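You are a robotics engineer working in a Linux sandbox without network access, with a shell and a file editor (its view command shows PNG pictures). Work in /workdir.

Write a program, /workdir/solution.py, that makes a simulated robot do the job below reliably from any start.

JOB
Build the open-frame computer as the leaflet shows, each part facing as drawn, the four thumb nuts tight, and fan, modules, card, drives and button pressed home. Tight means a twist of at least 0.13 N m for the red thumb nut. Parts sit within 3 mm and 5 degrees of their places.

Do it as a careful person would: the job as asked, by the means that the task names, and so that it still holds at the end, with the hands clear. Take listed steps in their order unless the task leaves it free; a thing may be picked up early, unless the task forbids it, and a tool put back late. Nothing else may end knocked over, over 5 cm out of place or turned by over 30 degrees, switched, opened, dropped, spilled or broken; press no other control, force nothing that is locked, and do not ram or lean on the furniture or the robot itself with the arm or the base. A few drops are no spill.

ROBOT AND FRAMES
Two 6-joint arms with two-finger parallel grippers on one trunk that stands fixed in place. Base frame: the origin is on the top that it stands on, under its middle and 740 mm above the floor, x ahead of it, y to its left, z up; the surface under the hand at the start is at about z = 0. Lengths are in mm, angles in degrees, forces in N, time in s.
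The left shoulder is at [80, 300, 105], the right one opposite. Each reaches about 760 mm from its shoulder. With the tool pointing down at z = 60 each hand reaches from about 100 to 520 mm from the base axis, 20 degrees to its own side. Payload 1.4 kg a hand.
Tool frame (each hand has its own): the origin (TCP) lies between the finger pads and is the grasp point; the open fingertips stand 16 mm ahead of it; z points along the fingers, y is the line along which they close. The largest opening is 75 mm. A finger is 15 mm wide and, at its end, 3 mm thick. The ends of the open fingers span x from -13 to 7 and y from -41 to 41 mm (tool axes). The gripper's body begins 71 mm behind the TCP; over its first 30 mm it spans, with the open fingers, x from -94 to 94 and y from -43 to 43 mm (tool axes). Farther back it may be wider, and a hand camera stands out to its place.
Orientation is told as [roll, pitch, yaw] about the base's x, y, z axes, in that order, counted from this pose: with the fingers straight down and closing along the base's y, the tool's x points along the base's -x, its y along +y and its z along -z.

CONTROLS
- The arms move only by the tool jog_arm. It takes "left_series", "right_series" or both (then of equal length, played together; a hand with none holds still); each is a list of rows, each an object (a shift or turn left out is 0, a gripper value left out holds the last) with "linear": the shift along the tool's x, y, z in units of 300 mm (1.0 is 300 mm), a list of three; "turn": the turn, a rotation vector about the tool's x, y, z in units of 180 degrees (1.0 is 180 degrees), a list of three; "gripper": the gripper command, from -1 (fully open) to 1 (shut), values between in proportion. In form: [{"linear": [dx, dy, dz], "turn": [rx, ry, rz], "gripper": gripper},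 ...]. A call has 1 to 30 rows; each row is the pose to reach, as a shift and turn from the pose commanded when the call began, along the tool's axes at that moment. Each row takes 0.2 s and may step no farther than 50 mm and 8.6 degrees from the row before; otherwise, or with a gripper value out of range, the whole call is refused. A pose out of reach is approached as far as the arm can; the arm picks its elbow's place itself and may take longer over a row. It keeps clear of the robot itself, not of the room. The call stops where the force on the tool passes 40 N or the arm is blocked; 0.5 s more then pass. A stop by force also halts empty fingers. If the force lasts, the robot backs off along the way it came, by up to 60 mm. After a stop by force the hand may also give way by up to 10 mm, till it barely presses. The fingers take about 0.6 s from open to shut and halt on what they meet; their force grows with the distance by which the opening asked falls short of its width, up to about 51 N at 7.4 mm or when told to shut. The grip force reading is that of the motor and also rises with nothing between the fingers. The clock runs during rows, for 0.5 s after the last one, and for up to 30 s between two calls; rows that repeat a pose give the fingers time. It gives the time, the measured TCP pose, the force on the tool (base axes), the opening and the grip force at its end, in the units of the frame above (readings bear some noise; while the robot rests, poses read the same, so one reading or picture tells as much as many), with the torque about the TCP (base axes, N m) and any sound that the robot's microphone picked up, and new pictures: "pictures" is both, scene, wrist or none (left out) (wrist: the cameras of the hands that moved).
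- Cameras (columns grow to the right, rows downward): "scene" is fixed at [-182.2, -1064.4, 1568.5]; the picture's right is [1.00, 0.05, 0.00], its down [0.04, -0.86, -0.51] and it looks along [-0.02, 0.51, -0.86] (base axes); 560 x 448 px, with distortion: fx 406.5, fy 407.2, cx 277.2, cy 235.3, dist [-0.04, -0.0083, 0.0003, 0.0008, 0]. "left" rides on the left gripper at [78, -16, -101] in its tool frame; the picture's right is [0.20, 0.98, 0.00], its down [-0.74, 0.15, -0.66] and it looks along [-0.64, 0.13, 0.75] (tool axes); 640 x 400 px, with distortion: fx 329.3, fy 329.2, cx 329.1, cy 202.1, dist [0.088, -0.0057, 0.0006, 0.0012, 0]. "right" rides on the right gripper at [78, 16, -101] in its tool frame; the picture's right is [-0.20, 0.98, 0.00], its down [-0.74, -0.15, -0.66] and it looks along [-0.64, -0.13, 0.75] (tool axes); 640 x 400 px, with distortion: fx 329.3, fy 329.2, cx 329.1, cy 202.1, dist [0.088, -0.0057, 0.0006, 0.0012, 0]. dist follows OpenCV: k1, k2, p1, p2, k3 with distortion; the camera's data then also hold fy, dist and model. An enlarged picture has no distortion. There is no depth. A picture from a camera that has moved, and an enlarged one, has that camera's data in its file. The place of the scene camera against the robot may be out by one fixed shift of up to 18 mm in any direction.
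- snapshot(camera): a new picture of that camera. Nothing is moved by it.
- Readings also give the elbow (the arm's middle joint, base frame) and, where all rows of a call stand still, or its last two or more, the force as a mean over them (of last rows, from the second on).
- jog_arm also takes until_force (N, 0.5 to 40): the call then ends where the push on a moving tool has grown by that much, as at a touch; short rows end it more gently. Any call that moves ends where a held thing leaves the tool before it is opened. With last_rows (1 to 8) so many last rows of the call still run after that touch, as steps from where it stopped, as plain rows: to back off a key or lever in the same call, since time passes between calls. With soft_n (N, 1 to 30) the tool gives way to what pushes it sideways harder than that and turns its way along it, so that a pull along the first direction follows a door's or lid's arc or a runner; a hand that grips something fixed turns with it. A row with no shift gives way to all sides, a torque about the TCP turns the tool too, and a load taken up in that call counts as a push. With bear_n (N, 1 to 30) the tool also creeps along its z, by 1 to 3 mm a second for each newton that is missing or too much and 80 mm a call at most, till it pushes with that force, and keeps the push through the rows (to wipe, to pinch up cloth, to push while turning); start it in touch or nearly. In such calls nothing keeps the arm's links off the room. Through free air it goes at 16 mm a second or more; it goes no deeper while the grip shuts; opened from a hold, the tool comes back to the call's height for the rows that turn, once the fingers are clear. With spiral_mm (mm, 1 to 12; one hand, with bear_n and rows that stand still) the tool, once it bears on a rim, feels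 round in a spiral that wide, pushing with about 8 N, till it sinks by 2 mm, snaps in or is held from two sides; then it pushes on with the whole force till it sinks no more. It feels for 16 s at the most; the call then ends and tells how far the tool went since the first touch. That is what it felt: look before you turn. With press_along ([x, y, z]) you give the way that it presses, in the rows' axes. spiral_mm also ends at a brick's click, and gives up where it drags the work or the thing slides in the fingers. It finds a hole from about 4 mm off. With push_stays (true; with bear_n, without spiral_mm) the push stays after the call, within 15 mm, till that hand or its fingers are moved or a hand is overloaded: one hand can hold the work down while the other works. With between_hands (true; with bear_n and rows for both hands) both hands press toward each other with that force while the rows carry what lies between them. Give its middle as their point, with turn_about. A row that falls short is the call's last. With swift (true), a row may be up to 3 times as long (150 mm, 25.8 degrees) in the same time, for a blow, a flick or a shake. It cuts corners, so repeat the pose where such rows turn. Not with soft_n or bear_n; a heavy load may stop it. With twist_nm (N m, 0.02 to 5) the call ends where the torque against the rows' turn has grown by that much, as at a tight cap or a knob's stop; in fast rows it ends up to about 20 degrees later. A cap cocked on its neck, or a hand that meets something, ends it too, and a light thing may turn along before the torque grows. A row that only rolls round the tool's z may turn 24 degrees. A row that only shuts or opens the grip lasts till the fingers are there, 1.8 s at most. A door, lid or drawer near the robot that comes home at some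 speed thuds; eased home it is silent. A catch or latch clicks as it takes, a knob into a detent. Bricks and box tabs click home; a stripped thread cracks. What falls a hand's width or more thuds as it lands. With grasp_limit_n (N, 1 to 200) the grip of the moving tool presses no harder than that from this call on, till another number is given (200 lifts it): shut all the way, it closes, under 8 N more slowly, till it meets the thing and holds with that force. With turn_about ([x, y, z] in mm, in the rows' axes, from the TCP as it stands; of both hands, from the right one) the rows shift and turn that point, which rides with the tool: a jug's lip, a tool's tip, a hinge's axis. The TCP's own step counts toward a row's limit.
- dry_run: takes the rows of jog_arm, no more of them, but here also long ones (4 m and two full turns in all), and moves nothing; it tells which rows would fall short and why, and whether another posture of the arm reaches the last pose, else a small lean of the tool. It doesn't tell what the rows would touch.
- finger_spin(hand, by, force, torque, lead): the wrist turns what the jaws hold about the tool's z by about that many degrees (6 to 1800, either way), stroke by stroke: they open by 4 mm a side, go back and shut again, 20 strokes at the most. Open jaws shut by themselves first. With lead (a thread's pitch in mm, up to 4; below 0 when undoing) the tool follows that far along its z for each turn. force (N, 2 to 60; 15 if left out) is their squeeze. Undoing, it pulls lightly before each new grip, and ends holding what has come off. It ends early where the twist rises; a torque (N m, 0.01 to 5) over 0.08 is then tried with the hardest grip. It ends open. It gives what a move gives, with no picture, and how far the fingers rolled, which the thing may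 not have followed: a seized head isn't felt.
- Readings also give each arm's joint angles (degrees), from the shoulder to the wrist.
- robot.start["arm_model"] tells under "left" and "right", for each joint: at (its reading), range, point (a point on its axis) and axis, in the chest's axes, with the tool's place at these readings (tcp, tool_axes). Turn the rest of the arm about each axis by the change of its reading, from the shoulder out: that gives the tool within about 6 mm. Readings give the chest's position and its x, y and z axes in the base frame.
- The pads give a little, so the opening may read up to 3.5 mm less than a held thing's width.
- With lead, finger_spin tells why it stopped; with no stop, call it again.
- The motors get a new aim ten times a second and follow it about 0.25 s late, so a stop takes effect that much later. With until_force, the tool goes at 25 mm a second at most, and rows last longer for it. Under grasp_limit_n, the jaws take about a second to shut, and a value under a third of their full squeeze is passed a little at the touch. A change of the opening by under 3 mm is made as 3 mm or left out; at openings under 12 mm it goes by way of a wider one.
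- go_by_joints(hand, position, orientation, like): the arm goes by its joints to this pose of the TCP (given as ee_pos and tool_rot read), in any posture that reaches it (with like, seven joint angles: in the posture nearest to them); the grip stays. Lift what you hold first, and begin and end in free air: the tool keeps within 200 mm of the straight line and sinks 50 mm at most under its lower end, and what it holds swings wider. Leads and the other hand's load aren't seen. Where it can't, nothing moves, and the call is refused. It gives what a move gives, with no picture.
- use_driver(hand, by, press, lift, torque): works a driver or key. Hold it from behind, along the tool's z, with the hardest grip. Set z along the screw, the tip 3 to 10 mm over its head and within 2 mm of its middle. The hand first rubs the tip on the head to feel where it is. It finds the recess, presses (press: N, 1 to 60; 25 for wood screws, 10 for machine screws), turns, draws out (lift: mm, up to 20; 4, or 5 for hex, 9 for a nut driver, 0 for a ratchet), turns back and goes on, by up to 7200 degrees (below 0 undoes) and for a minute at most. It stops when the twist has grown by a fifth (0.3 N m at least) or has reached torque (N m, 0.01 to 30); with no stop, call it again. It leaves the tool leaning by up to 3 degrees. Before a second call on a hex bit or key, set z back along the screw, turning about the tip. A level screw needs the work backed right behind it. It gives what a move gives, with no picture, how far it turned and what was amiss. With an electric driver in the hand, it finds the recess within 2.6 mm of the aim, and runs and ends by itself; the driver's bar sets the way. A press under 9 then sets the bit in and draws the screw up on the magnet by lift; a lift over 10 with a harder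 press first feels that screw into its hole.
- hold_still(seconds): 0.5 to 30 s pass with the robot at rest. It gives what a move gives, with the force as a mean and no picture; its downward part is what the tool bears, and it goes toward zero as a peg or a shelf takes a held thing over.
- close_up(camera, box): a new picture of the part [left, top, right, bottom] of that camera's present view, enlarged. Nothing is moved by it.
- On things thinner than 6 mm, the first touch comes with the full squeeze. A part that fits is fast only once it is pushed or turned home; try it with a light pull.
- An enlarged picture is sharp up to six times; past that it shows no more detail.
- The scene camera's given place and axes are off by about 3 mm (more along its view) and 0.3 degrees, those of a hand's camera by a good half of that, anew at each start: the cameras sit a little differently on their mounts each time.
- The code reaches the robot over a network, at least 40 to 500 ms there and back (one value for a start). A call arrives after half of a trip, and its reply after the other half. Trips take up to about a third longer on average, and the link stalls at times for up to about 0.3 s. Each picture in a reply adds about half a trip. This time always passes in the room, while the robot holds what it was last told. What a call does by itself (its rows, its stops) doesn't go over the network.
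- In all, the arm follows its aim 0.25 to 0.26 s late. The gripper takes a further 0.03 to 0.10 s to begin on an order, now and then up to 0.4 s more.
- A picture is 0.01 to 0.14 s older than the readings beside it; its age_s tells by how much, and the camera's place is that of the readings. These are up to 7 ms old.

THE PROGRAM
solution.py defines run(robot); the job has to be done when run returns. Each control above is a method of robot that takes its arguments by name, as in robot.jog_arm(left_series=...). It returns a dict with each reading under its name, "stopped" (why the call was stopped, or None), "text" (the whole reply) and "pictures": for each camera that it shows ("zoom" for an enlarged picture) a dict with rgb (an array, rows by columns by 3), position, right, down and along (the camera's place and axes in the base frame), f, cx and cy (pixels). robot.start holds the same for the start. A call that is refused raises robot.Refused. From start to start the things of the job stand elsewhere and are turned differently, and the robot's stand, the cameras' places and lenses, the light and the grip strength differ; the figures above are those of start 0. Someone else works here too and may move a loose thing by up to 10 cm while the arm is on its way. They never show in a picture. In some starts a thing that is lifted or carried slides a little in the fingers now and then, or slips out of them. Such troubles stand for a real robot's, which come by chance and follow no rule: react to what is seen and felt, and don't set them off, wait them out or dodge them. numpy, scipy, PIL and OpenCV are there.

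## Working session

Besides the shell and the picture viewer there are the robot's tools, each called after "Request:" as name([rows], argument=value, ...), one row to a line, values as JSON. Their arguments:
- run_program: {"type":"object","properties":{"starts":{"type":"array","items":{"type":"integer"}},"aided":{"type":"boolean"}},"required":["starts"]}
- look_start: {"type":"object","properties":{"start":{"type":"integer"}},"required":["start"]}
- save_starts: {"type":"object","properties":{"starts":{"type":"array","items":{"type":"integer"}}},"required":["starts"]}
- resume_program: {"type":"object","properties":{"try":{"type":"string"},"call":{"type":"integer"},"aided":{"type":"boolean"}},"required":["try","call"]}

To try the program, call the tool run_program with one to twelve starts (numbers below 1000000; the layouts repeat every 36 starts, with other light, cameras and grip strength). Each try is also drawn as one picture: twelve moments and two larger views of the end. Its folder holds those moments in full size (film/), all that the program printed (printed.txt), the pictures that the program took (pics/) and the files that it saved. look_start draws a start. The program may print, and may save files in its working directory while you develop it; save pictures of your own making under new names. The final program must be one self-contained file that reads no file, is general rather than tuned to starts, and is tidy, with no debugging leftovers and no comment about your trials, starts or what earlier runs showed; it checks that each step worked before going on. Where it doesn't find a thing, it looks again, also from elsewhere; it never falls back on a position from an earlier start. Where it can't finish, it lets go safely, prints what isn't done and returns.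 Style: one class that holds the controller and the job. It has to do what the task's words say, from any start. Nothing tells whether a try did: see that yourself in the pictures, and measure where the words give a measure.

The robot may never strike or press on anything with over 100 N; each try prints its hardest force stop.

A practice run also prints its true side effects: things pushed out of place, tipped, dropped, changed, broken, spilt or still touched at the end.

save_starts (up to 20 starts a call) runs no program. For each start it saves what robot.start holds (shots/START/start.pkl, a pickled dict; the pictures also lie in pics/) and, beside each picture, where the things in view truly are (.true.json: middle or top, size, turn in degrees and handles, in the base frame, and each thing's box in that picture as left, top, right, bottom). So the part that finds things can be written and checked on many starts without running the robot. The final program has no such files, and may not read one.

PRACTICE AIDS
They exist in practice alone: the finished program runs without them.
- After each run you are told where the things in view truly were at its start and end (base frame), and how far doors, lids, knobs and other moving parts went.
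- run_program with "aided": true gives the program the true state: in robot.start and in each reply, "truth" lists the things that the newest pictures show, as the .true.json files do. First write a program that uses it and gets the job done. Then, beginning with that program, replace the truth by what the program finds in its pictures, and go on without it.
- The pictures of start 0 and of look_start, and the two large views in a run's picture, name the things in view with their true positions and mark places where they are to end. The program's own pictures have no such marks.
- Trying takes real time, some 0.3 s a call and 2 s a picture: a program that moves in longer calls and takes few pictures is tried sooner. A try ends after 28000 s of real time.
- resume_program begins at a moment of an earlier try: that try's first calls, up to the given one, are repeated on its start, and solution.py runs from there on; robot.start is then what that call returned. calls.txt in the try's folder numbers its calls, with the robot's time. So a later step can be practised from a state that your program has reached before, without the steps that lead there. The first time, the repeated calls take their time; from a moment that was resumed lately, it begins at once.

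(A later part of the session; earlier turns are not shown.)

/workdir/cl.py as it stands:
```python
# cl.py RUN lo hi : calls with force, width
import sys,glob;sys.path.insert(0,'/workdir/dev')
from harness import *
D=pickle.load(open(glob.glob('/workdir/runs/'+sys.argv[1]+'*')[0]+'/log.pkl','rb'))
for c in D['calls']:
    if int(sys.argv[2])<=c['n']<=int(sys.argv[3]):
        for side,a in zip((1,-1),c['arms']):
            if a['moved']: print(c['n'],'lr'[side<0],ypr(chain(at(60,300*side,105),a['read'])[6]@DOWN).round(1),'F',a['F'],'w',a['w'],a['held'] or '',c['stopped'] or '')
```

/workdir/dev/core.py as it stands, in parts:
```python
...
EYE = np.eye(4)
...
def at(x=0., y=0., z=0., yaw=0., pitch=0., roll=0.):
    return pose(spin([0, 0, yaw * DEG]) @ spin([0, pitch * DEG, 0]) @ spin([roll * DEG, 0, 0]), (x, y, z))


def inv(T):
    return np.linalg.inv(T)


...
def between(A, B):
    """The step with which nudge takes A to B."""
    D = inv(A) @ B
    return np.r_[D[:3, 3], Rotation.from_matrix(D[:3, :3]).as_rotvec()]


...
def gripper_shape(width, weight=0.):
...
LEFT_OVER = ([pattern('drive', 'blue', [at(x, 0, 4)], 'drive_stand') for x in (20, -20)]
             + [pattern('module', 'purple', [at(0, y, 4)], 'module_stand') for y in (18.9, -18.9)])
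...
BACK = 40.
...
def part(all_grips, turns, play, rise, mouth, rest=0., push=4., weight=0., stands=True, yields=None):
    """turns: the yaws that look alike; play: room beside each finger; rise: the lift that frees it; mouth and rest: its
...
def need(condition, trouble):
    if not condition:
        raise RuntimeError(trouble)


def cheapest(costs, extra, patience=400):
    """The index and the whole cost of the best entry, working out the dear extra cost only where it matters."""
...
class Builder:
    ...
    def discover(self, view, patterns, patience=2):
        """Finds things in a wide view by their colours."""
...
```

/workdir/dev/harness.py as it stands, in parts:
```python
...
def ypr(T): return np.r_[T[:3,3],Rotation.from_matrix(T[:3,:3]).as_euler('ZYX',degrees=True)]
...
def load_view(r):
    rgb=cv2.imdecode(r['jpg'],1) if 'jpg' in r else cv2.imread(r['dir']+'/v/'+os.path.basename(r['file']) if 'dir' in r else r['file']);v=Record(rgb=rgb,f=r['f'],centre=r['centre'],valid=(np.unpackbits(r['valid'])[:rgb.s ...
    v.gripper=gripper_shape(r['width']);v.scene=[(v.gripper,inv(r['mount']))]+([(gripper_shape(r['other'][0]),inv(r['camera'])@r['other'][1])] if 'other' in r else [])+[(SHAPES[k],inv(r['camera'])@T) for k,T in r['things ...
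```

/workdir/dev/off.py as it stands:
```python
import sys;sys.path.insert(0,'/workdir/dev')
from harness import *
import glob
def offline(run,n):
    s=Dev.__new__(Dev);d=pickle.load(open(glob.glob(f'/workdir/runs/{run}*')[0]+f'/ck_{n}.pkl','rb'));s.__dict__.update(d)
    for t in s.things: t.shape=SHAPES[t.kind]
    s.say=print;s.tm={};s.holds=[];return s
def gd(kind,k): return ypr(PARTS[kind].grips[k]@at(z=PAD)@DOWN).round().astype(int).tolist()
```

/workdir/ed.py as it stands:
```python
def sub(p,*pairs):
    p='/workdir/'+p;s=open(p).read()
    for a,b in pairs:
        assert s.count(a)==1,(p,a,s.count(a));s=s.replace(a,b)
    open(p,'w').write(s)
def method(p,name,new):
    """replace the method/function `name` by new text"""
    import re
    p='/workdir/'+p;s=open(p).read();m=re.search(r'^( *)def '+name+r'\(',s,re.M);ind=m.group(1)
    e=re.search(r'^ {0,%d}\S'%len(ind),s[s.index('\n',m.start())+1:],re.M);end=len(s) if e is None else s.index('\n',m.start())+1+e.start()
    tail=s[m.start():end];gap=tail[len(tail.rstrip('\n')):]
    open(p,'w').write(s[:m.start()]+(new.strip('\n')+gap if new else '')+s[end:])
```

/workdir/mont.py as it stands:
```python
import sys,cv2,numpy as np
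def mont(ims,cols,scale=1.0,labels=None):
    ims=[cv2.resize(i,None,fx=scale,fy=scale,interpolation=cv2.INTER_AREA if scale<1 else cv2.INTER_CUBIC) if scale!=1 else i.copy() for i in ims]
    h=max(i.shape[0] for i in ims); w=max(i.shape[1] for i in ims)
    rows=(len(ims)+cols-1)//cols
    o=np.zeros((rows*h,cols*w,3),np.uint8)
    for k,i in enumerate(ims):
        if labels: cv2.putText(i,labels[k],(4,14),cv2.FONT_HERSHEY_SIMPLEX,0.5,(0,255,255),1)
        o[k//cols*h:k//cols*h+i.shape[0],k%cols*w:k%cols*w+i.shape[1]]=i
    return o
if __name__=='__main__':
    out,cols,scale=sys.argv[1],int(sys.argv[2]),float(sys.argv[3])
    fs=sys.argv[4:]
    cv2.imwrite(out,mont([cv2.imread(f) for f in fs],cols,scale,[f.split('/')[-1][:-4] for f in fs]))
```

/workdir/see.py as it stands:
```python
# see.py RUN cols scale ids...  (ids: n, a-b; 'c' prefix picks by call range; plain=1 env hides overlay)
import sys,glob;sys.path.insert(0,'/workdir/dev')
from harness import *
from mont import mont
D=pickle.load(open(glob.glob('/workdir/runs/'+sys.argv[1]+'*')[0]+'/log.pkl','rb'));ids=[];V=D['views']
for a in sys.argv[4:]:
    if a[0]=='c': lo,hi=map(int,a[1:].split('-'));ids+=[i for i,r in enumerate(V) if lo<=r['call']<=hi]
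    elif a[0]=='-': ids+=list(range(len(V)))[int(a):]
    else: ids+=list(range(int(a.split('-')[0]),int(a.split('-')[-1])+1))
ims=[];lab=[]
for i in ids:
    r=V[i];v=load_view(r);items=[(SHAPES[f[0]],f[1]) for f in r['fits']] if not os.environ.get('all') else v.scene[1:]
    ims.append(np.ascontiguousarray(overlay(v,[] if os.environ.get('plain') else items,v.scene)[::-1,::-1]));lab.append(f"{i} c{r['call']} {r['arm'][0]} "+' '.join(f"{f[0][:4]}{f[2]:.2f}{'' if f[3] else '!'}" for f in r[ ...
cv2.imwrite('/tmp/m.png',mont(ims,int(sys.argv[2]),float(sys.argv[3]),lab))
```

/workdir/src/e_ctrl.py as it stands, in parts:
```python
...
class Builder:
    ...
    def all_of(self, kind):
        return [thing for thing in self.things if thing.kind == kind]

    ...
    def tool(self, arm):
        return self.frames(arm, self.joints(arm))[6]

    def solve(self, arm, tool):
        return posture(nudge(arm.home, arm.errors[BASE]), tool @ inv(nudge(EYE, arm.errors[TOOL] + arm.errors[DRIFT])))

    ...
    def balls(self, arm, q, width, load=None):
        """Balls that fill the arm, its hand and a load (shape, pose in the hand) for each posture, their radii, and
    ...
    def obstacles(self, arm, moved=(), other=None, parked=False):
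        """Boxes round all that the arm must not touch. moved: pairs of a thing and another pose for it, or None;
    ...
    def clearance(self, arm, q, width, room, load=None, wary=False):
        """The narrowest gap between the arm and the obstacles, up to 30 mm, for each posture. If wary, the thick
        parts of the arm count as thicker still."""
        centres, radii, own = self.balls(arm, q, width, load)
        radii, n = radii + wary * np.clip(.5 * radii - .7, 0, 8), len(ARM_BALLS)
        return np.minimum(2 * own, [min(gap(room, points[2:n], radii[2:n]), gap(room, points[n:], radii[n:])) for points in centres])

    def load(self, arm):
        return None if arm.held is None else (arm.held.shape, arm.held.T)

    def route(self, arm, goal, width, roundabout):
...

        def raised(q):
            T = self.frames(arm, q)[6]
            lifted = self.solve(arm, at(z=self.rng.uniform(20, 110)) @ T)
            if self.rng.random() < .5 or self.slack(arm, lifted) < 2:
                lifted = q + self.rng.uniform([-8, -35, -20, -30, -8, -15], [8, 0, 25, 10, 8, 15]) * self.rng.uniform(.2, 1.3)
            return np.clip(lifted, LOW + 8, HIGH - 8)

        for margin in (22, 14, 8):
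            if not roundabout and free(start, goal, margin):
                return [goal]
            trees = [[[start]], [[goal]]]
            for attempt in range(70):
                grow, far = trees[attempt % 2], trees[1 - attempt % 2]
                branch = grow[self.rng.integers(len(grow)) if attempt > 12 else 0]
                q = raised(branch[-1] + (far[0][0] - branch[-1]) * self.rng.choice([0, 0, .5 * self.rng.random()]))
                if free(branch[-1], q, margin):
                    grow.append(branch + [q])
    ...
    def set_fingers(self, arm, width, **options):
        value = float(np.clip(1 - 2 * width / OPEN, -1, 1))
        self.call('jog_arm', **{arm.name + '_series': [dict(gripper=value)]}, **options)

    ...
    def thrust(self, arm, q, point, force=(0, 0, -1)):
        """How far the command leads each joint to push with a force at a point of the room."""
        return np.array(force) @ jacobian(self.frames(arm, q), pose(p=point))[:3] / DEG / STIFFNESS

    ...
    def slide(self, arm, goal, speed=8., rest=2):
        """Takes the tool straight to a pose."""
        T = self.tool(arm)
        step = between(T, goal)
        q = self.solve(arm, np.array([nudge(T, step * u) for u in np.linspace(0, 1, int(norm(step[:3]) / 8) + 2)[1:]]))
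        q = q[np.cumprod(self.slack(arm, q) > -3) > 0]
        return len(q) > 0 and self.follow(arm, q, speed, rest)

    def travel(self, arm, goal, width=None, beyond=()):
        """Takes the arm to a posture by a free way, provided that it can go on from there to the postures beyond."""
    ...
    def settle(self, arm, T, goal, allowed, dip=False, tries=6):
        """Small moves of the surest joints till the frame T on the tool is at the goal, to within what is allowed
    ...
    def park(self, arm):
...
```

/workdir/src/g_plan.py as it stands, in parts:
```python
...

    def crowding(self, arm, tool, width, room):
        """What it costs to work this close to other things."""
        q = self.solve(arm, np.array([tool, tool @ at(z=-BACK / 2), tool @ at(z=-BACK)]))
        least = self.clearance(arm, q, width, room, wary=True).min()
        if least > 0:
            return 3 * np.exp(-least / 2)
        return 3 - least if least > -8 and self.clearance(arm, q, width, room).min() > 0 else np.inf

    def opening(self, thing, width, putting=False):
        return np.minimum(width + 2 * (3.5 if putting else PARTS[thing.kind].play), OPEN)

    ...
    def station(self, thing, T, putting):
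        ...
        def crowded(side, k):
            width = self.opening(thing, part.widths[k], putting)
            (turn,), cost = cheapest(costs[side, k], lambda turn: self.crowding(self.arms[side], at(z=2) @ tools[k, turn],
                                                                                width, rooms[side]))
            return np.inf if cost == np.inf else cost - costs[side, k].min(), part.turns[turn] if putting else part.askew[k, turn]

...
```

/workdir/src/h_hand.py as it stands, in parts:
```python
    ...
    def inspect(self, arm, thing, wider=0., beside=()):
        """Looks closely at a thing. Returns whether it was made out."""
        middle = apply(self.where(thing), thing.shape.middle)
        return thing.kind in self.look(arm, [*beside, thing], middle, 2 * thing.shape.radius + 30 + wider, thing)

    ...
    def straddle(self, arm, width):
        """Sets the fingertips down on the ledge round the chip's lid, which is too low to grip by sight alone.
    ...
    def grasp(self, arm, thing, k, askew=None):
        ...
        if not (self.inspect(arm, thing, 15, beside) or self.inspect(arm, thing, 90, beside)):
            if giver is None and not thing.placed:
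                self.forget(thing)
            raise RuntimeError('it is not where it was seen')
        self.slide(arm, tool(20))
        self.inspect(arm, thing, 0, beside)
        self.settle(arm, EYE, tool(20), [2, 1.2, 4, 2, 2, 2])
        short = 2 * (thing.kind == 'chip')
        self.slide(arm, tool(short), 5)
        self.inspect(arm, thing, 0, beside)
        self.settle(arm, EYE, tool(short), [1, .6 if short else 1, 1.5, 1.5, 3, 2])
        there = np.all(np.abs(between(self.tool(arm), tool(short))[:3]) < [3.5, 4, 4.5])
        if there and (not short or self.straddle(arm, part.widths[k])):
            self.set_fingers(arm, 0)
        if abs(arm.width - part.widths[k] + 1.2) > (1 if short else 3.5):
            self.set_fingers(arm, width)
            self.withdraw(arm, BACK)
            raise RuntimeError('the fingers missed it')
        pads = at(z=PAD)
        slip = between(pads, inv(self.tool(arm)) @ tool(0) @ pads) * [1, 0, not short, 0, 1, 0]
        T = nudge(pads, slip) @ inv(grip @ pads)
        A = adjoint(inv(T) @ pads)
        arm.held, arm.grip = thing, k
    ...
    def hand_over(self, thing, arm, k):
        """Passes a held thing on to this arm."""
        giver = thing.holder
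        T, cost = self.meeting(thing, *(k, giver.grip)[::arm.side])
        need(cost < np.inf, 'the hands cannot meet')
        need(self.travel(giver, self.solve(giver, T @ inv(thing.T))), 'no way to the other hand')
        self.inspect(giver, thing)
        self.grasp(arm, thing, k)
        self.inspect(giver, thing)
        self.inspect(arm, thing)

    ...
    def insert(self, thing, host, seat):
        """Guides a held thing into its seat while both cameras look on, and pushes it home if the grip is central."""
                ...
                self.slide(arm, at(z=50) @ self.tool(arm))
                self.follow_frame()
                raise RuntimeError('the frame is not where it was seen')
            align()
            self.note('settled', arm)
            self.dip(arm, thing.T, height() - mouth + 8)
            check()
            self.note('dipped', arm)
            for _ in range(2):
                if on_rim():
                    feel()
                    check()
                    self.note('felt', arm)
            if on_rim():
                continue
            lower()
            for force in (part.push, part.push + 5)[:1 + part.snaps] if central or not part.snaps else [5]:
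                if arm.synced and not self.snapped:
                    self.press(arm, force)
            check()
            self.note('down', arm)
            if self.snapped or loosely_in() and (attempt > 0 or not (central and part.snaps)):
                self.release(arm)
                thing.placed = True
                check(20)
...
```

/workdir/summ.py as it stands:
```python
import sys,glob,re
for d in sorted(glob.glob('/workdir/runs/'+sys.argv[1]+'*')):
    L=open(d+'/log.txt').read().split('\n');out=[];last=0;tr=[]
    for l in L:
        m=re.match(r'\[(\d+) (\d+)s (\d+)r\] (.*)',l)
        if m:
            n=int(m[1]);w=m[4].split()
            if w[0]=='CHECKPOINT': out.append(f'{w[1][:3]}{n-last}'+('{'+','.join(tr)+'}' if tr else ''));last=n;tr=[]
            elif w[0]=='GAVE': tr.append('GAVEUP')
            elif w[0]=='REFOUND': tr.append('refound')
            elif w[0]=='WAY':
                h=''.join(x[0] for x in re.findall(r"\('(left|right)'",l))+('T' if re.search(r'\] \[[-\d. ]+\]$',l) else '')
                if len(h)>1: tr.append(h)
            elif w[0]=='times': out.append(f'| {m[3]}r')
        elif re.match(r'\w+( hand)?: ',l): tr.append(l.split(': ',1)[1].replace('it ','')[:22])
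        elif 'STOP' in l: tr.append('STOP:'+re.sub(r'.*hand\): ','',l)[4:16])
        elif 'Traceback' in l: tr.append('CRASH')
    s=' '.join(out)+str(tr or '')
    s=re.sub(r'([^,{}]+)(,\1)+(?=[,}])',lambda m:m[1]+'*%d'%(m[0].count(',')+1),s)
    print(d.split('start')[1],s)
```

View /tmp/m.png

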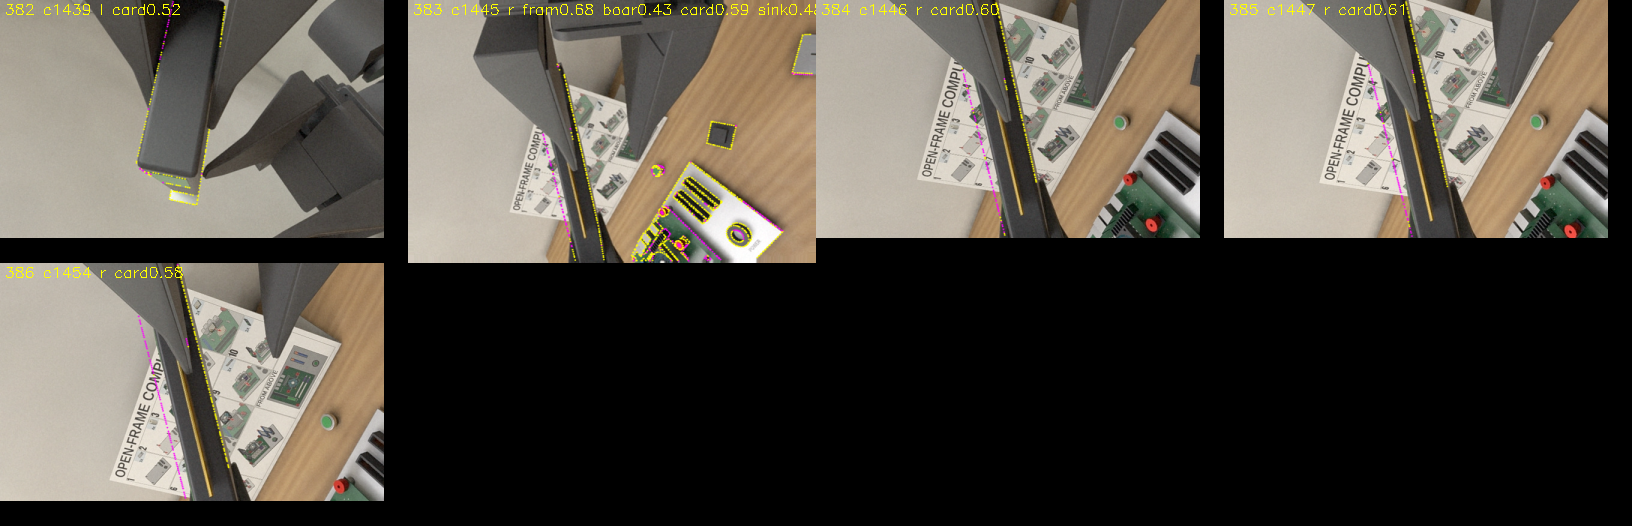

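```bash
cd /workdir; cat > /tmp/e3.py <<'E'
import sys;sys.path.insert(0,'/workdir')
from ed import *
sub('src/e_ctrl.py',("        for margin in (22, 14, 8):\n","        for margin in (22, 14, 8) if tight[1] > -2 else ():\n"))
sub('src/h_hand.py',
("""        need(self.travel(giver, self.solve(giver, T @ inv(thing.T))), 'no way to the other hand')
""","""        q = self.solve(giver, T @ inv(thing.T))
        if self.clearance(giver, q, giver.width, self.obstacles(giver), self.load(giver))[0] < 25:
            self.park(arm)
        need(self.travel(giver, q), 'no way to the other hand')
"""),
("""        self.slide(arm, tool(short), 5)
        self.inspect(arm, thing, 0, beside)
        self.settle(arm, EYE, tool(short), [1, .6 if short else 1, 1.5, 1.5, 3, 2])
        there = np.all(np.abs(between(self.tool(arm), tool(short))[:3]) < [3.5, 4, 4.5])
        if there and (not short or self.straddle(arm, part.widths[k])):
            self.set_fingers(arm, 0)
""","""        for _ in range(2):
            self.slide(arm, tool(short), 5)
            self.inspect(arm, thing, 0, beside)
            self.settle(arm, EYE, tool(short), [1, .6 if short else 1, 1.5, 1.5, 3, 2])
            if np.all(np.abs(between(self.tool(arm), tool(short))[:3]) < [3.5, 4, 4.5 - short]):
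                if not short or self.straddle(arm, part.widths[k]):
                    self.set_fingers(arm, 0)
                break
"""))
method('src/g_plan.py','crowding','''
    def crowding(self, arm, tool, width, room, push=0.):
        """What it costs to work this close to other things, and to push here, for which the command lies far beyond."""
        q = self.solve(arm, np.array([tool, tool @ at(z=-BACK / 2), tool @ at(z=-BACK)]))
        least = self.clearance(arm, q, width, room, wary=True).min()
        hindrance = np.clip(-self.balls(arm, q[0] + push * self.thrust(arm, q[0], tool[:3, 3]), width)[2][0] / 4, 0, 8) if push else 0
        if least > 0:
            return 3 * np.exp(-least / 2) + hindrance
        return 3 - least + hindrance if least > -8 and self.clearance(arm, q, width, room).min() > 0 else np.inf
''')
sub('src/g_plan.py',("""            width = self.opening(thing, part.widths[k], putting)
            (turn,), cost = cheapest(costs[side, k], lambda turn: self.crowding(self.arms[side], at(z=2) @ tools[k, turn],
                                                                                width, rooms[side]))
""","""            width, push = self.opening(thing, part.widths[k], putting), part.push * (putting and part.snaps and not part.aside[k])
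            (turn,), cost = cheapest(costs[side, k], lambda turn: self.crowding(self.arms[side], at(z=2) @ tools[k, turn],
                                                                                width, rooms[side], push))
"""))
E
python /tmp/e3.py; ./mk.sh; python feas.py 26 25 28 2>&1 | cut -c1-400; python - <<'E'
import sys;sys.path.insert(0,'/workdir/dev')
from off import *
b=offline('041_start64',1302)
D=pickle.load(open('/workdir/runs/041_start64/log.pkl','rb'));r=D['views'][340];v=load_view(r)
arm=b.arms[0];arm.read,arm.cmd,arm.width=r['read'],r['cmd'],r['width'];v.arm=arm;v.grippers=[gripper_shape(a.width) for a in b.arms]
b.things=[t for t in b.things if t.kind!='module' or t.placed];b.views=[dict(fits=[])];v.no=0
b.discover(v,[p for p in LEFT_OVER if p.kind=='module'],4);print(b.views[0].get('spots'),[ypr(t.T) for t in b.all_of('module')])
E
```

```text
26 [ 278. -251.  -87.] {'spacer': 1, 'nut': 1, 'button': 1, 'leaflet': 1} spa:r1(9s) spa:r1(5s) spa:r1(4s) boa:r2 nut:r1(8s)/210 nut:r1(5s)/204 chi:r1 sin:r1 nut:r1/194 fan:l3 mod:l5 mod:l2 car:r3 dri:r11 dri:r11
25 [313. 240. -90.] {'spacer': 3, 'nut': 3} spa:rT7(13s) boa:l3 nut:l1/210 chi:l2 sin:l2 fan:l2 mod:l5 mod:l7 car:rlrl16 but:l1 dri:l5 dri:l10
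28 [269.  88. -89.] {'spacer': 3, 'nut': 4, 'button': 1} spa:r2 boa:l2 chi:r2 sin:r2 fan:l1 mod:l3 mod:l5 car:rlrl16 dri:l3 dri:l4
[('module', 0.9389666038949984, 0.7879583991462977, array([493., 391.]))] [array([239.18, 132.47,  34.02, -88.13,   0.28,  -1.6 ]), array([489.99, 392.06,   3.98, -76.82,   0.08,  -5.29])]
```

Request:
run_program(starts=[66,67,68,69,70,71], aided=true)

```text
start 66: the program ran to its end; ended at 3217 s after 2093 calls; force stops 0; side effects: none; picture: runs/042_start66/film.png
truly, at the start (base frame, mm): open frame middle [264.0, 127.0, 23.0], turned 91.0 degrees; green motherboard middle [269.0, 440.0, 36.0], turned -82.0 degrees; white spacer middle [417.0, -386.0, 8.0], turned -166.0 degrees; heat sink middle [309.0, -203.0, 18.0], turned -79.0 degrees; red thumb nut middle [429.0, -157.0, 10.0], turned -24.0 degrees; red thumb nut middle [443.0, -265.0, 10.0], turned -60.0 degrees; heat sink fan middle [281.0, 734.0, 8.0], turned 30.0 degrees; ram module middle [487.0, 397.0, 21.0], turned -81.0 degrees; ram module middle [524.0, 403.0, 21.0], turned -81.0 degrees; graphics card middle [350.0, -321.0, 42.0], turned -89.0 degrees; solid-state drive middle [349.0, 597.0, 54.0], turned -91.0 degrees; solid-state drive middle [350.0, 637.0, 54.0], turned -91.0 degrees; card stand middle [352.0, -322.0, 8.0], turned -89.0 degrees; drive stand middle [350.0, 617.0, 11.0], turned -91.0 degrees; module stand middle [505.0, 400.0, 5.0], turned -81.0 degrees; computer leaflet middle [628.0, 57.0, 133.0], turned -90.0 degrees
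truly, at the end (base frame, mm): open frame middle [265.0, 127.0, 23.0], turned 91.0 degrees; green motherboard middle [266.0, 75.0, 48.0], turned 91.0 degrees; white spacer middle [341.0, 171.0, 24.0], turned 84.0 degrees; heat sink middle [257.0, 96.0, 59.0], turned -89.0 degrees; red thumb nut middle [257.0, 152.0, 58.0], turned 114.0 degrees; heat sink fan middle [257.0, 96.0, 79.0], turned 1.0 degrees; ram module middle [328.0, 91.0, 51.0], turned 91.0 degrees; ram module middle [308.0, 91.0, 51.0], turned 91.0 degrees; graphics card middle [255.0, 6.0, 72.0], turned 90.0 degrees; solid-state drive middle [223.0, 220.0, 66.0], turned 91.0 degrees; solid-state drive middle [223.0, 260.0, 66.0], turned 91.0 degrees; start button middle [318.0, 241.0, 30.0], turned 180.0 degrees; motherboard rest middle [269.0, 440.0, 10.0], turned -82.0 degrees; card stand middle [353.0, -322.0, 8.0], turned -89.0 degrees; drive stand middle [351.0, 619.0, 11.0], turned -90.0 degrees; module stand middle [506.0, 400.0, 5.0], turned -81.0 degrees

start 67: the program ran to its end; ended at 2720 s after 1663 calls; force stops 0; side effects: none; picture: runs/042_start67/film.png
truly, at the start (base frame, mm): open frame middle [313.0, 40.0, 23.0], turned -89.0 degrees; green motherboard middle [305.0, 329.0, 36.0], turned -90.0 degrees; white spacer middle [409.0, -192.0, 8.0], turned 73.0 degrees; heat sink middle [543.0, -244.0, 18.0], turned -3.0 degrees; red thumb nut middle [289.0, -444.0, 10.0], turned -32.0 degrees; red thumb nut middle [270.0, -385.0, 10.0], turned 165.0 degrees; red thumb nut middle [467.0, -119.0, 10.0], turned 85.0 degrees; heat sink fan middle [26.0, 124.0, 8.0], turned -161.0 degrees; ram module middle [481.0, 340.0, 21.0], turned -107.0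 degrees; ram module middle [517.0, 329.0, 21.0], turned -107.0 degrees; graphics card middle [405.0, -365.0, 42.0], turned -83.0 degrees; solid-state drive middle [458.0, 496.0, 54.0], turned -61.0 degrees; solid-state drive middle [438.0, 531.0, 54.0], turned -61.0 degrees; start button middle [464.0, 60.0, 12.0], turned 31.0 degrees; card stand middle [408.0, -366.0, 8.0], turned -83.0 degrees; module stand middle [499.0, 335.0, 5.0], turned -107.0 degrees
truly, at the end (base frame, mm): open frame middle [313.0, 40.0, 23.0], turned -89.0 degrees; green motherboard middle [312.0, 92.0, 48.0], turned -89.0 degrees; white spacer middle [391.0, -1.0, 24.0], turned 49.0 degrees; heat sink middle [321.0, 71.0, 59.0], turned 91.0 degrees; red thumb nut middle [391.0, -1.0, 44.0], turned -37.0 degrees; red thumb nut middle [322.0, 15.0, 58.0], turned -161.0 degrees; heat sink fan middle [321.0, 71.0, 79.0], turned -89.0 degrees; ram module middle [251.0, 75.0, 51.0], turned -89.0 degrees; ram module middle [271.0, 75.0, 51.0], turned -89.0 degrees; graphics card middle [323.0, 162.0, 72.0], turned -89.0 degrees; solid-state drive middle [355.0, -92.0, 66.0], turned -89.0 degrees; solid-state drive middle [355.0, -53.0, 66.0], turned -89.0 degrees; start button middle [260.0, -74.0, 30.0], turned -18.0 degrees; motherboard rest middle [305.0, 329.0, 10.0], turned -90.0 degrees; drive stand middle [450.0, 514.0, 11.0], turned -60.0 degrees; module stand middle [500.0, 335.0, 5.0], turned -107.0 degrees

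start 68: the program ran to its end; ended at 4537 s after 2360 calls; force stops 0; side effects: none; picture: runs/042_start68/film.png
truly, at the start (base frame, mm): open frame middle [260.0, -105.0, 23.0], turned -6.0 degrees; green motherboard middle [311.0, 150.0, 36.0], turned -91.0 degrees; white spacer middle [196.0, -701.0, 8.0], turned 108.0 degrees; white spacer middle [467.0, -496.0, 8.0], turned -52.0 degrees; cpu chip middle [448.0, -293.0, 16.0], turned -80.0 degrees; heat sink middle [258.0, -409.0, 18.0], turned -79.0 degrees; red thumb nut middle [365.0, -379.0, 10.0], turned 106.0 degrees; red thumb nut middle [331.0, -323.0, 10.0], turned 6.0 degrees; red thumb nut middle [221.0, -508.0, 10.0], turned -99.0 degrees; heat sink fan middle [439.0, 311.0, 8.0], turned -30.0 degrees; ram module middle [493.0, 126.0, 21.0], turned -110.0 degrees; ram module middle [528.0, 113.0, 21.0], turned -110.0 degrees; graphics card middle [392.0, -659.0, 42.0], turned -74.0 degrees; solid-state drive middle [243.0, 318.0, 54.0], turned -69.0 degrees; solid-state drive middle [229.0, 356.0, 54.0], turned -69.0 degrees; start button middle [393.0, -457.0, 12.0], turned -168.0 degrees
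truly, at the end (base frame, mm): open frame middle [257.0, -106.0, 23.0], turned -7.0 degrees; green motherboard middle [206.0, -100.0, 48.0], turned -7.0 degrees; white spacer middle [289.0, -187.0, 24.0], turned 154.0 degrees; heat sink middle [228.0, -96.0, 59.0], turned -7.0 degrees; red thumb nut middle [283.0, -101.0, 58.0], turned 140.0 degrees; heat sink fan middle [228.0, -96.0, 79.0], turned -97.0 degrees; ram module middle [215.0, -230.0, 3.0], turned -10.0 degrees; ram module middle [217.0, -144.0, 51.0], turned -7.0 degrees; solid-state drive middle [355.0, -77.0, 66.0], turned -6.0 degrees; solid-state drive middle [394.0, -82.0, 66.0], turned -7.0 degrees; start button middle [363.0, -174.0, 30.0], turned -94.0 degrees; drive stand middle [236.0, 337.0, 11.0], turned -69.0 degrees; card stand middle [396.0, -661.0, 8.0], turned -74.0 degrees; chip stand middle [448.0, -293.0, 7.0], turned -80.0 degrees; motherboard rest middle [311.0, 150.0, 10.0], turned -91.0 degrees

start 69: the program ran to its end; ended at 3624 s after 2020 calls; force stops 0; side effects: none; picture: runs/042_start69/film.png
truly, at the start (base frame, mm): open frame middle [283.0, 89.0, 23.0], turned -88.0 degrees; green motherboard middle [227.0, 397.0, 36.0], turned -79.0 degrees; white spacer middle [418.0, -207.0, 8.0], turned -140.0 degrees; white spacer middle [429.0, -129.0, 8.0], turned -120.0 degrees; heat sink middle [290.0, -320.0, 18.0], turned 9.0 degrees; red thumb nut middle [404.0, -416.0, 10.0], turned 155.0 degrees; heat sink fan middle [388.0, 539.0, 8.0], turned -26.0 degrees; ram module middle [386.0, 352.0, 21.0], turned -86.0 degrees; ram module middle [424.0, 355.0, 21.0], turned -86.0 degrees; solid-state drive middle [218.0, 590.0, 54.0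], turned -116.0 degrees; solid-state drive middle [235.0, 626.0, 54.0], turned -116.0 degrees; module stand middle [405.0, 354.0, 5.0], turned -86.0 degrees; computer leaflet middle [561.0, 148.0, 133.0], turned -89.0 degrees; drive stand middle [226.0, 608.0, 11.0], turned -116.0 degrees
truly, at the end (base frame, mm): open frame middle [283.0, 89.0, 23.0], turned -88.0 degrees; green motherboard middle [324.0, 224.0, 56.0], turned -91.0 degrees; white spacer middle [361.0, 49.0, 24.0], turned -177.0 degrees; white spacer middle [207.0, 44.0, 24.0], turned -66.0 degrees; heat sink middle [290.0, -320.0, 18.0], turned 9.0 degrees; red thumb nut middle [131.0, -46.0, 10.0], turned 37.0 degrees; heat sink fan middle [388.0, 539.0, 8.0], turned -26.0 degrees; ram module middle [386.0, 352.0, 21.0], turned -86.0 degrees; ram module middle [424.0, 355.0, 21.0], turned -86.0 degrees; graphics card middle [178.0, -418.0, 42.0], turned -89.0 degrees; solid-state drive middle [218.0, 590.0, 54.0], turned -116.0 degrees; solid-state drive middle [235.0, 626.0, 54.0], turned -116.0 degrees; start button middle [424.0, 57.0, 12.0], turned 43.0 degrees; motherboard rest middle [227.0, 398.0, 10.0], turned -79.0 degrees; drive stand middle [226.0, 608.0, 11.0], turned -116.0 degrees; module stand middle [405.0, 354.0, 5.0], turned -86.0 degrees

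start 70: the program ran to its end; ended at 3094 s after 1592 calls; force stops 0; side effects: none; picture: runs/042_start70/film.png
truly, at the start (base frame, mm): open frame middle [319.0, 151.0, 23.0], turned -85.0 degrees; green motherboard middle [284.0, 451.0, 36.0], turned -87.0 degrees; white spacer middle [531.0, -265.0, 8.0], turned -122.0 degrees; cpu chip middle [447.0, -78.0, 16.0], turned -120.0 degrees; heat sink middle [307.0, -193.0, 18.0], turned 77.0 degrees; red thumb nut middle [426.0, -194.0, 10.0], turned -165.0 degrees; heat sink fan middle [178.0, 625.0, 8.0], turned 169.0 degrees; ram module middle [471.0, 424.0, 21.0], turned -93.0 degrees; ram module middle [509.0, 422.0, 21.0], turned -93.0 degrees; graphics card middle [219.0, -325.0, 42.0], turned -76.0 degrees; solid-state drive middle [407.0, 638.0, 54.0], turned -54.0 degrees; solid-state drive middle [384.0, 670.0, 54.0], turned -54.0 degrees; start button middle [478.0, 155.0, 12.0], turned -144.0 degrees; module stand middle [490.0, 423.0, 5.0], turned -93.0 degrees; card stand middle [222.0, -326.0, 8.0], turned -76.0 degrees; chip stand middle [447.0, -78.0, 7.0], turned -120.0 degrees
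truly, at the end (base frame, mm): open frame middle [319.0, 152.0, 23.0], turned -85.0 degrees; green motherboard middle [315.0, 204.0, 48.0], turned -86.0 degrees; cpu chip middle [325.0, 182.0, 39.0], turned -86.0 degrees; heat sink middle [324.0, 182.0, 59.0], turned 94.0 degrees; red thumb nut middle [399.0, 116.0, 44.0], turned -142.0 degrees; red thumb nut middle [329.0, 128.0, 58.0], turned -114.0 degrees; heat sink fan middle [324.0, 182.0, 79.0], turned 94.0 degrees; ram module middle [254.0, 183.0, 51.0], turned -85.0 degrees; ram module middle [274.0, 184.0, 51.0], turned -86.0 degrees; graphics card middle [320.0, 274.0, 72.0], turned -85.0 degrees; solid-state drive middle [367.0, 62.0, 66.0], turned -86.0 degrees; solid-state drive middle [370.0, 22.0, 66.0], turned -86.0 degrees; start button middle [273.0, 35.0, 30.0], turned 178.0 degrees; motherboard rest middle [284.0, 451.0, 10.0], turned -87.0 degrees; card stand middle [223.0, -326.0, 8.0], turned -76.0 degrees; drive stand middle [397.0, 655.0, 11.0], turned -53.0 degrees

start 71: the program ran to its end; ended at 2725 s after 1560 calls; force stops 0; side effects: none; picture: runs/042_start71/film.png
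truly, at the start (base frame, mm): open frame middle [318.0, 244.0, 23.0], turned -93.0 degrees; green motherboard middle [319.0, 553.0, 36.0], turned -90.0 degrees; heat sink middle [480.0, -102.0, 18.0], turned -18.0 degrees; red thumb nut middle [466.0, 196.0, 10.0], turned 83.0 degrees; heat sink fan middle [162.0, 740.0, 8.0], turned 2.0 degrees; ram module middle [444.0, 557.0, 21.0], turned -90.0 degrees; ram module middle [482.0, 557.0, 21.0], turned -90.0 degrees; graphics card middle [317.0, -188.0, 42.0], turned -80.0 degrees; solid-state drive middle [464.0, 705.0, 54.0], turned -88.0 degrees; solid-state drive middle [463.0, 745.0, 54.0], turned -88.0 degrees; card stand middle [320.0, -189.0, 8.0], turned -80.0 degrees; computer leaflet middle [617.0, 333.0, 133.0], turned -90.0 degrees; module stand middle [463.0, 557.0, 5.0], turned -90.0 degrees; drive stand middle [464.0, 725.0, 11.0], turned -88.0 degrees
truly, at the end (base frame, mm): open frame middle [318.0, 245.0, 23.0], turned -93.0 degrees; green motherboard middle [320.0, 297.0, 48.0], turned -93.0 degrees; cpu chip middle [327.0, 275.0, 39.0], turned -93.0 degrees; heat sink middle [328.0, 276.0, 59.0], turned 87.0 degrees; red thumb nut middle [393.0, 199.0, 44.0], turned -144.0 degrees; heat sink fan middle [328.0, 276.0, 79.0], turned -93.0 degrees; ram module middle [258.0, 285.0, 51.0], turned -93.0 degrees; ram module middle [278.0, 284.0, 51.0], turned -93.0 degrees; graphics card middle [335.0, 366.0, 72.0], turned -93.0 degrees; solid-state drive middle [353.0, 150.0, 66.0], turned -93.0 degrees; solid-state drive middle [351.0, 111.0, 66.0], turned -93.0 degrees; start button middle [257.0, 135.0, 30.0], turned 9.0 degrees; motherboard rest middle [319.0, 553.0, 10.0], turned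 -90.0 degrees; module stand middle [464.0, 557.0, 5.0], turned -90.0 degrees; card stand middle [322.0, -200.0, 8.0], turned -81.0 degrees; drive stand middle [465.0, 734.0, 11.0], turned -81.0 degrees
```

```bash
cd /workdir; python summ.py 042
```

```text
66 sur146 spa43 spa49 spa66 spa48 boa61 nut165 nut144 chi51 sin46 nut142 nut135 fan96 mod59 mod53 car63 but65 dri138{lrl} dri519{lrl,does not snap in,does not go in,lrl} | 2485r
67 sur146 spa58 spa48 spa53 spa72{is not where was seen} boa64 nut169 nut152 chi70 sin86{is not where was seen*2} nut147 nut140 fan50 mod54 mod63 car52 but108 dri56 dri66{STOP:arm was bloc} | 1934r
68 sur146 spa64 spa59 spa75{the fingers missed it} spa57 boa57 nut206 nut150 chi64 sin51 nut151 nut159 fan82 mod194{STOP:arm was bloc*2,does not snap in,no way to it} mod57{no way to its place*2} car528{does not go in*2} but55 dri94{lrl} dri103{lrl} | 3394r
69 sur146 spa63 spa60 spa47 spa49 boa1651{STOP:held thing l,slipped out of the fin,cannot be found*2,is not where was seen*3,cannot be found,is not where was seen,cannot be found*4,GAVEUP} | 2496r
70 sur146 spa82{is not where was seen} spa50 spa55 spa50 boa63 nut158 nut153 chi49 sin45 nut147 nut154 fan47 mod47 mod52 car134{rlrl} but48 dri54 dri51 | 2008r
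71 sur146 spa47 spa50 spa49 spa68 boa62 nut162 nut157 chi52 sin39 nut149 nut136 fan75 mod53 mod70 car46 but64{is not where was seen} dri67 dri59{STOP:arm was bloc} | 1887r
```

```bash
cd /workdir; awk '/CHECKPOINT spacer/{c++} c>=4' runs/042_start69/log.txt | grep -v "every row" | cut -c1-260 | head -14; python cl.py 042_start69 378 392 | cut -c1-150; python see.py 042_start69 4 0.6 c375-420
```

```text
[365 565s 504r] CHECKPOINT spacer
[365 565s 504r] WAY board [227. 393. -80.] 2.0 [('left', 3, [2, 64, 12, 0, 0, 0])] 
  STOP 386 jog_arm stopped in row 15 (left hand): the held thing left the tool; the commanded pose is now the measured one
board: it slipped out of the fingers
  KEY 399 left hand would fall short row 28, 29, 30 (row 28: joint 6 at its end (1 is at the shoulder); short by 5.0 mm and 126.0 degrees; another posture of the arm reaches the last pose)
  # 399 left hand would fall short: row 28, 29, 30 (row 28: joint 6 at its end (1 is at the shoulder); short by 5.0 mm and 126.0 degrees; another posture of the arm reaches the last pose)
  KEY 404 left hand would fall short row 27, 28, 29, 30 (row 27: joint 6 at its end (1 is at the shoulder); short by 3.0 mm and 141.0 degrees; another posture of the arm reaches the last pose)
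  # 404 left hand would fall short: row 27, 28, 29, 30 (row 27: joint 6 at its end (1 is at the shoulder); short by 3.0 mm and 141.0 degrees; another posture of the arm reaches the last pose)
[452 746s 636r] NO ROUTE left [-76.48 -13.33  13.94  73.57   0.15  43.9 ] [-105.32  -14.68   14.76   73.78    0.63   43.96]
[453 747s 636r] NO ROUTE left [-76.48 -13.33  13.94  73.57   0.15  43.9 ] [-93.09 -11.68  11.81  73.9   -2.96 -14.  ]
[543 896s 736r] NO ROUTE right [ 63.1   -2.84   3.89  72.91  -0.63 -42.15] [ 93.12 -12.51  12.11  74.02  -1.56 -40.84]
  KEY 546 right hand out of reach, approached as far as the arm can row 23 (row 23: the arm would meet the robot's body; short by 5.0 mm and 1.0 degrees)
  # 546 right hand out of reach, approached as far as the arm can: row 23 (row 23: the arm would meet the robot's body; short by 5.0 mm and 1.0 degrees)
[547 904s 737r] NO ROUTE right [120.73 -13.82  10.89  74.44  -1.9  -40.9 ] [ 98.18 -10.01   9.12  74.44   1.77  17.16]
379 l [288.7 406.3  40.6 -78.4   0.7  -2.1] F [0.6, -0.5, -0.7] w 55.0  
381 l [289.  406.4  40.6 -78.5   0.7  -2. ] F [1.2, 0.9, 0.5] w 42.9  
382 l [286.2 405.7  64.6 -78.5   0.8  -2.8] F [-0.9, -0.5, -3.5] w 42.9 board 
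387 l [342.9 165.9  95.6 -87.6   0.9  -2.7] F [0.3, 0.3, 0.4] w 0.0  
388 l [344.4 165.5 120.9 -87.5   0.9  -2.7] F [-2.0, 2.0, -2.0] w 0.0  
391 l [ 277.3  128.4  179.4 -122.8   23.1   23.3] F [1.0, -0.8, 0.2] w 0.0  
```

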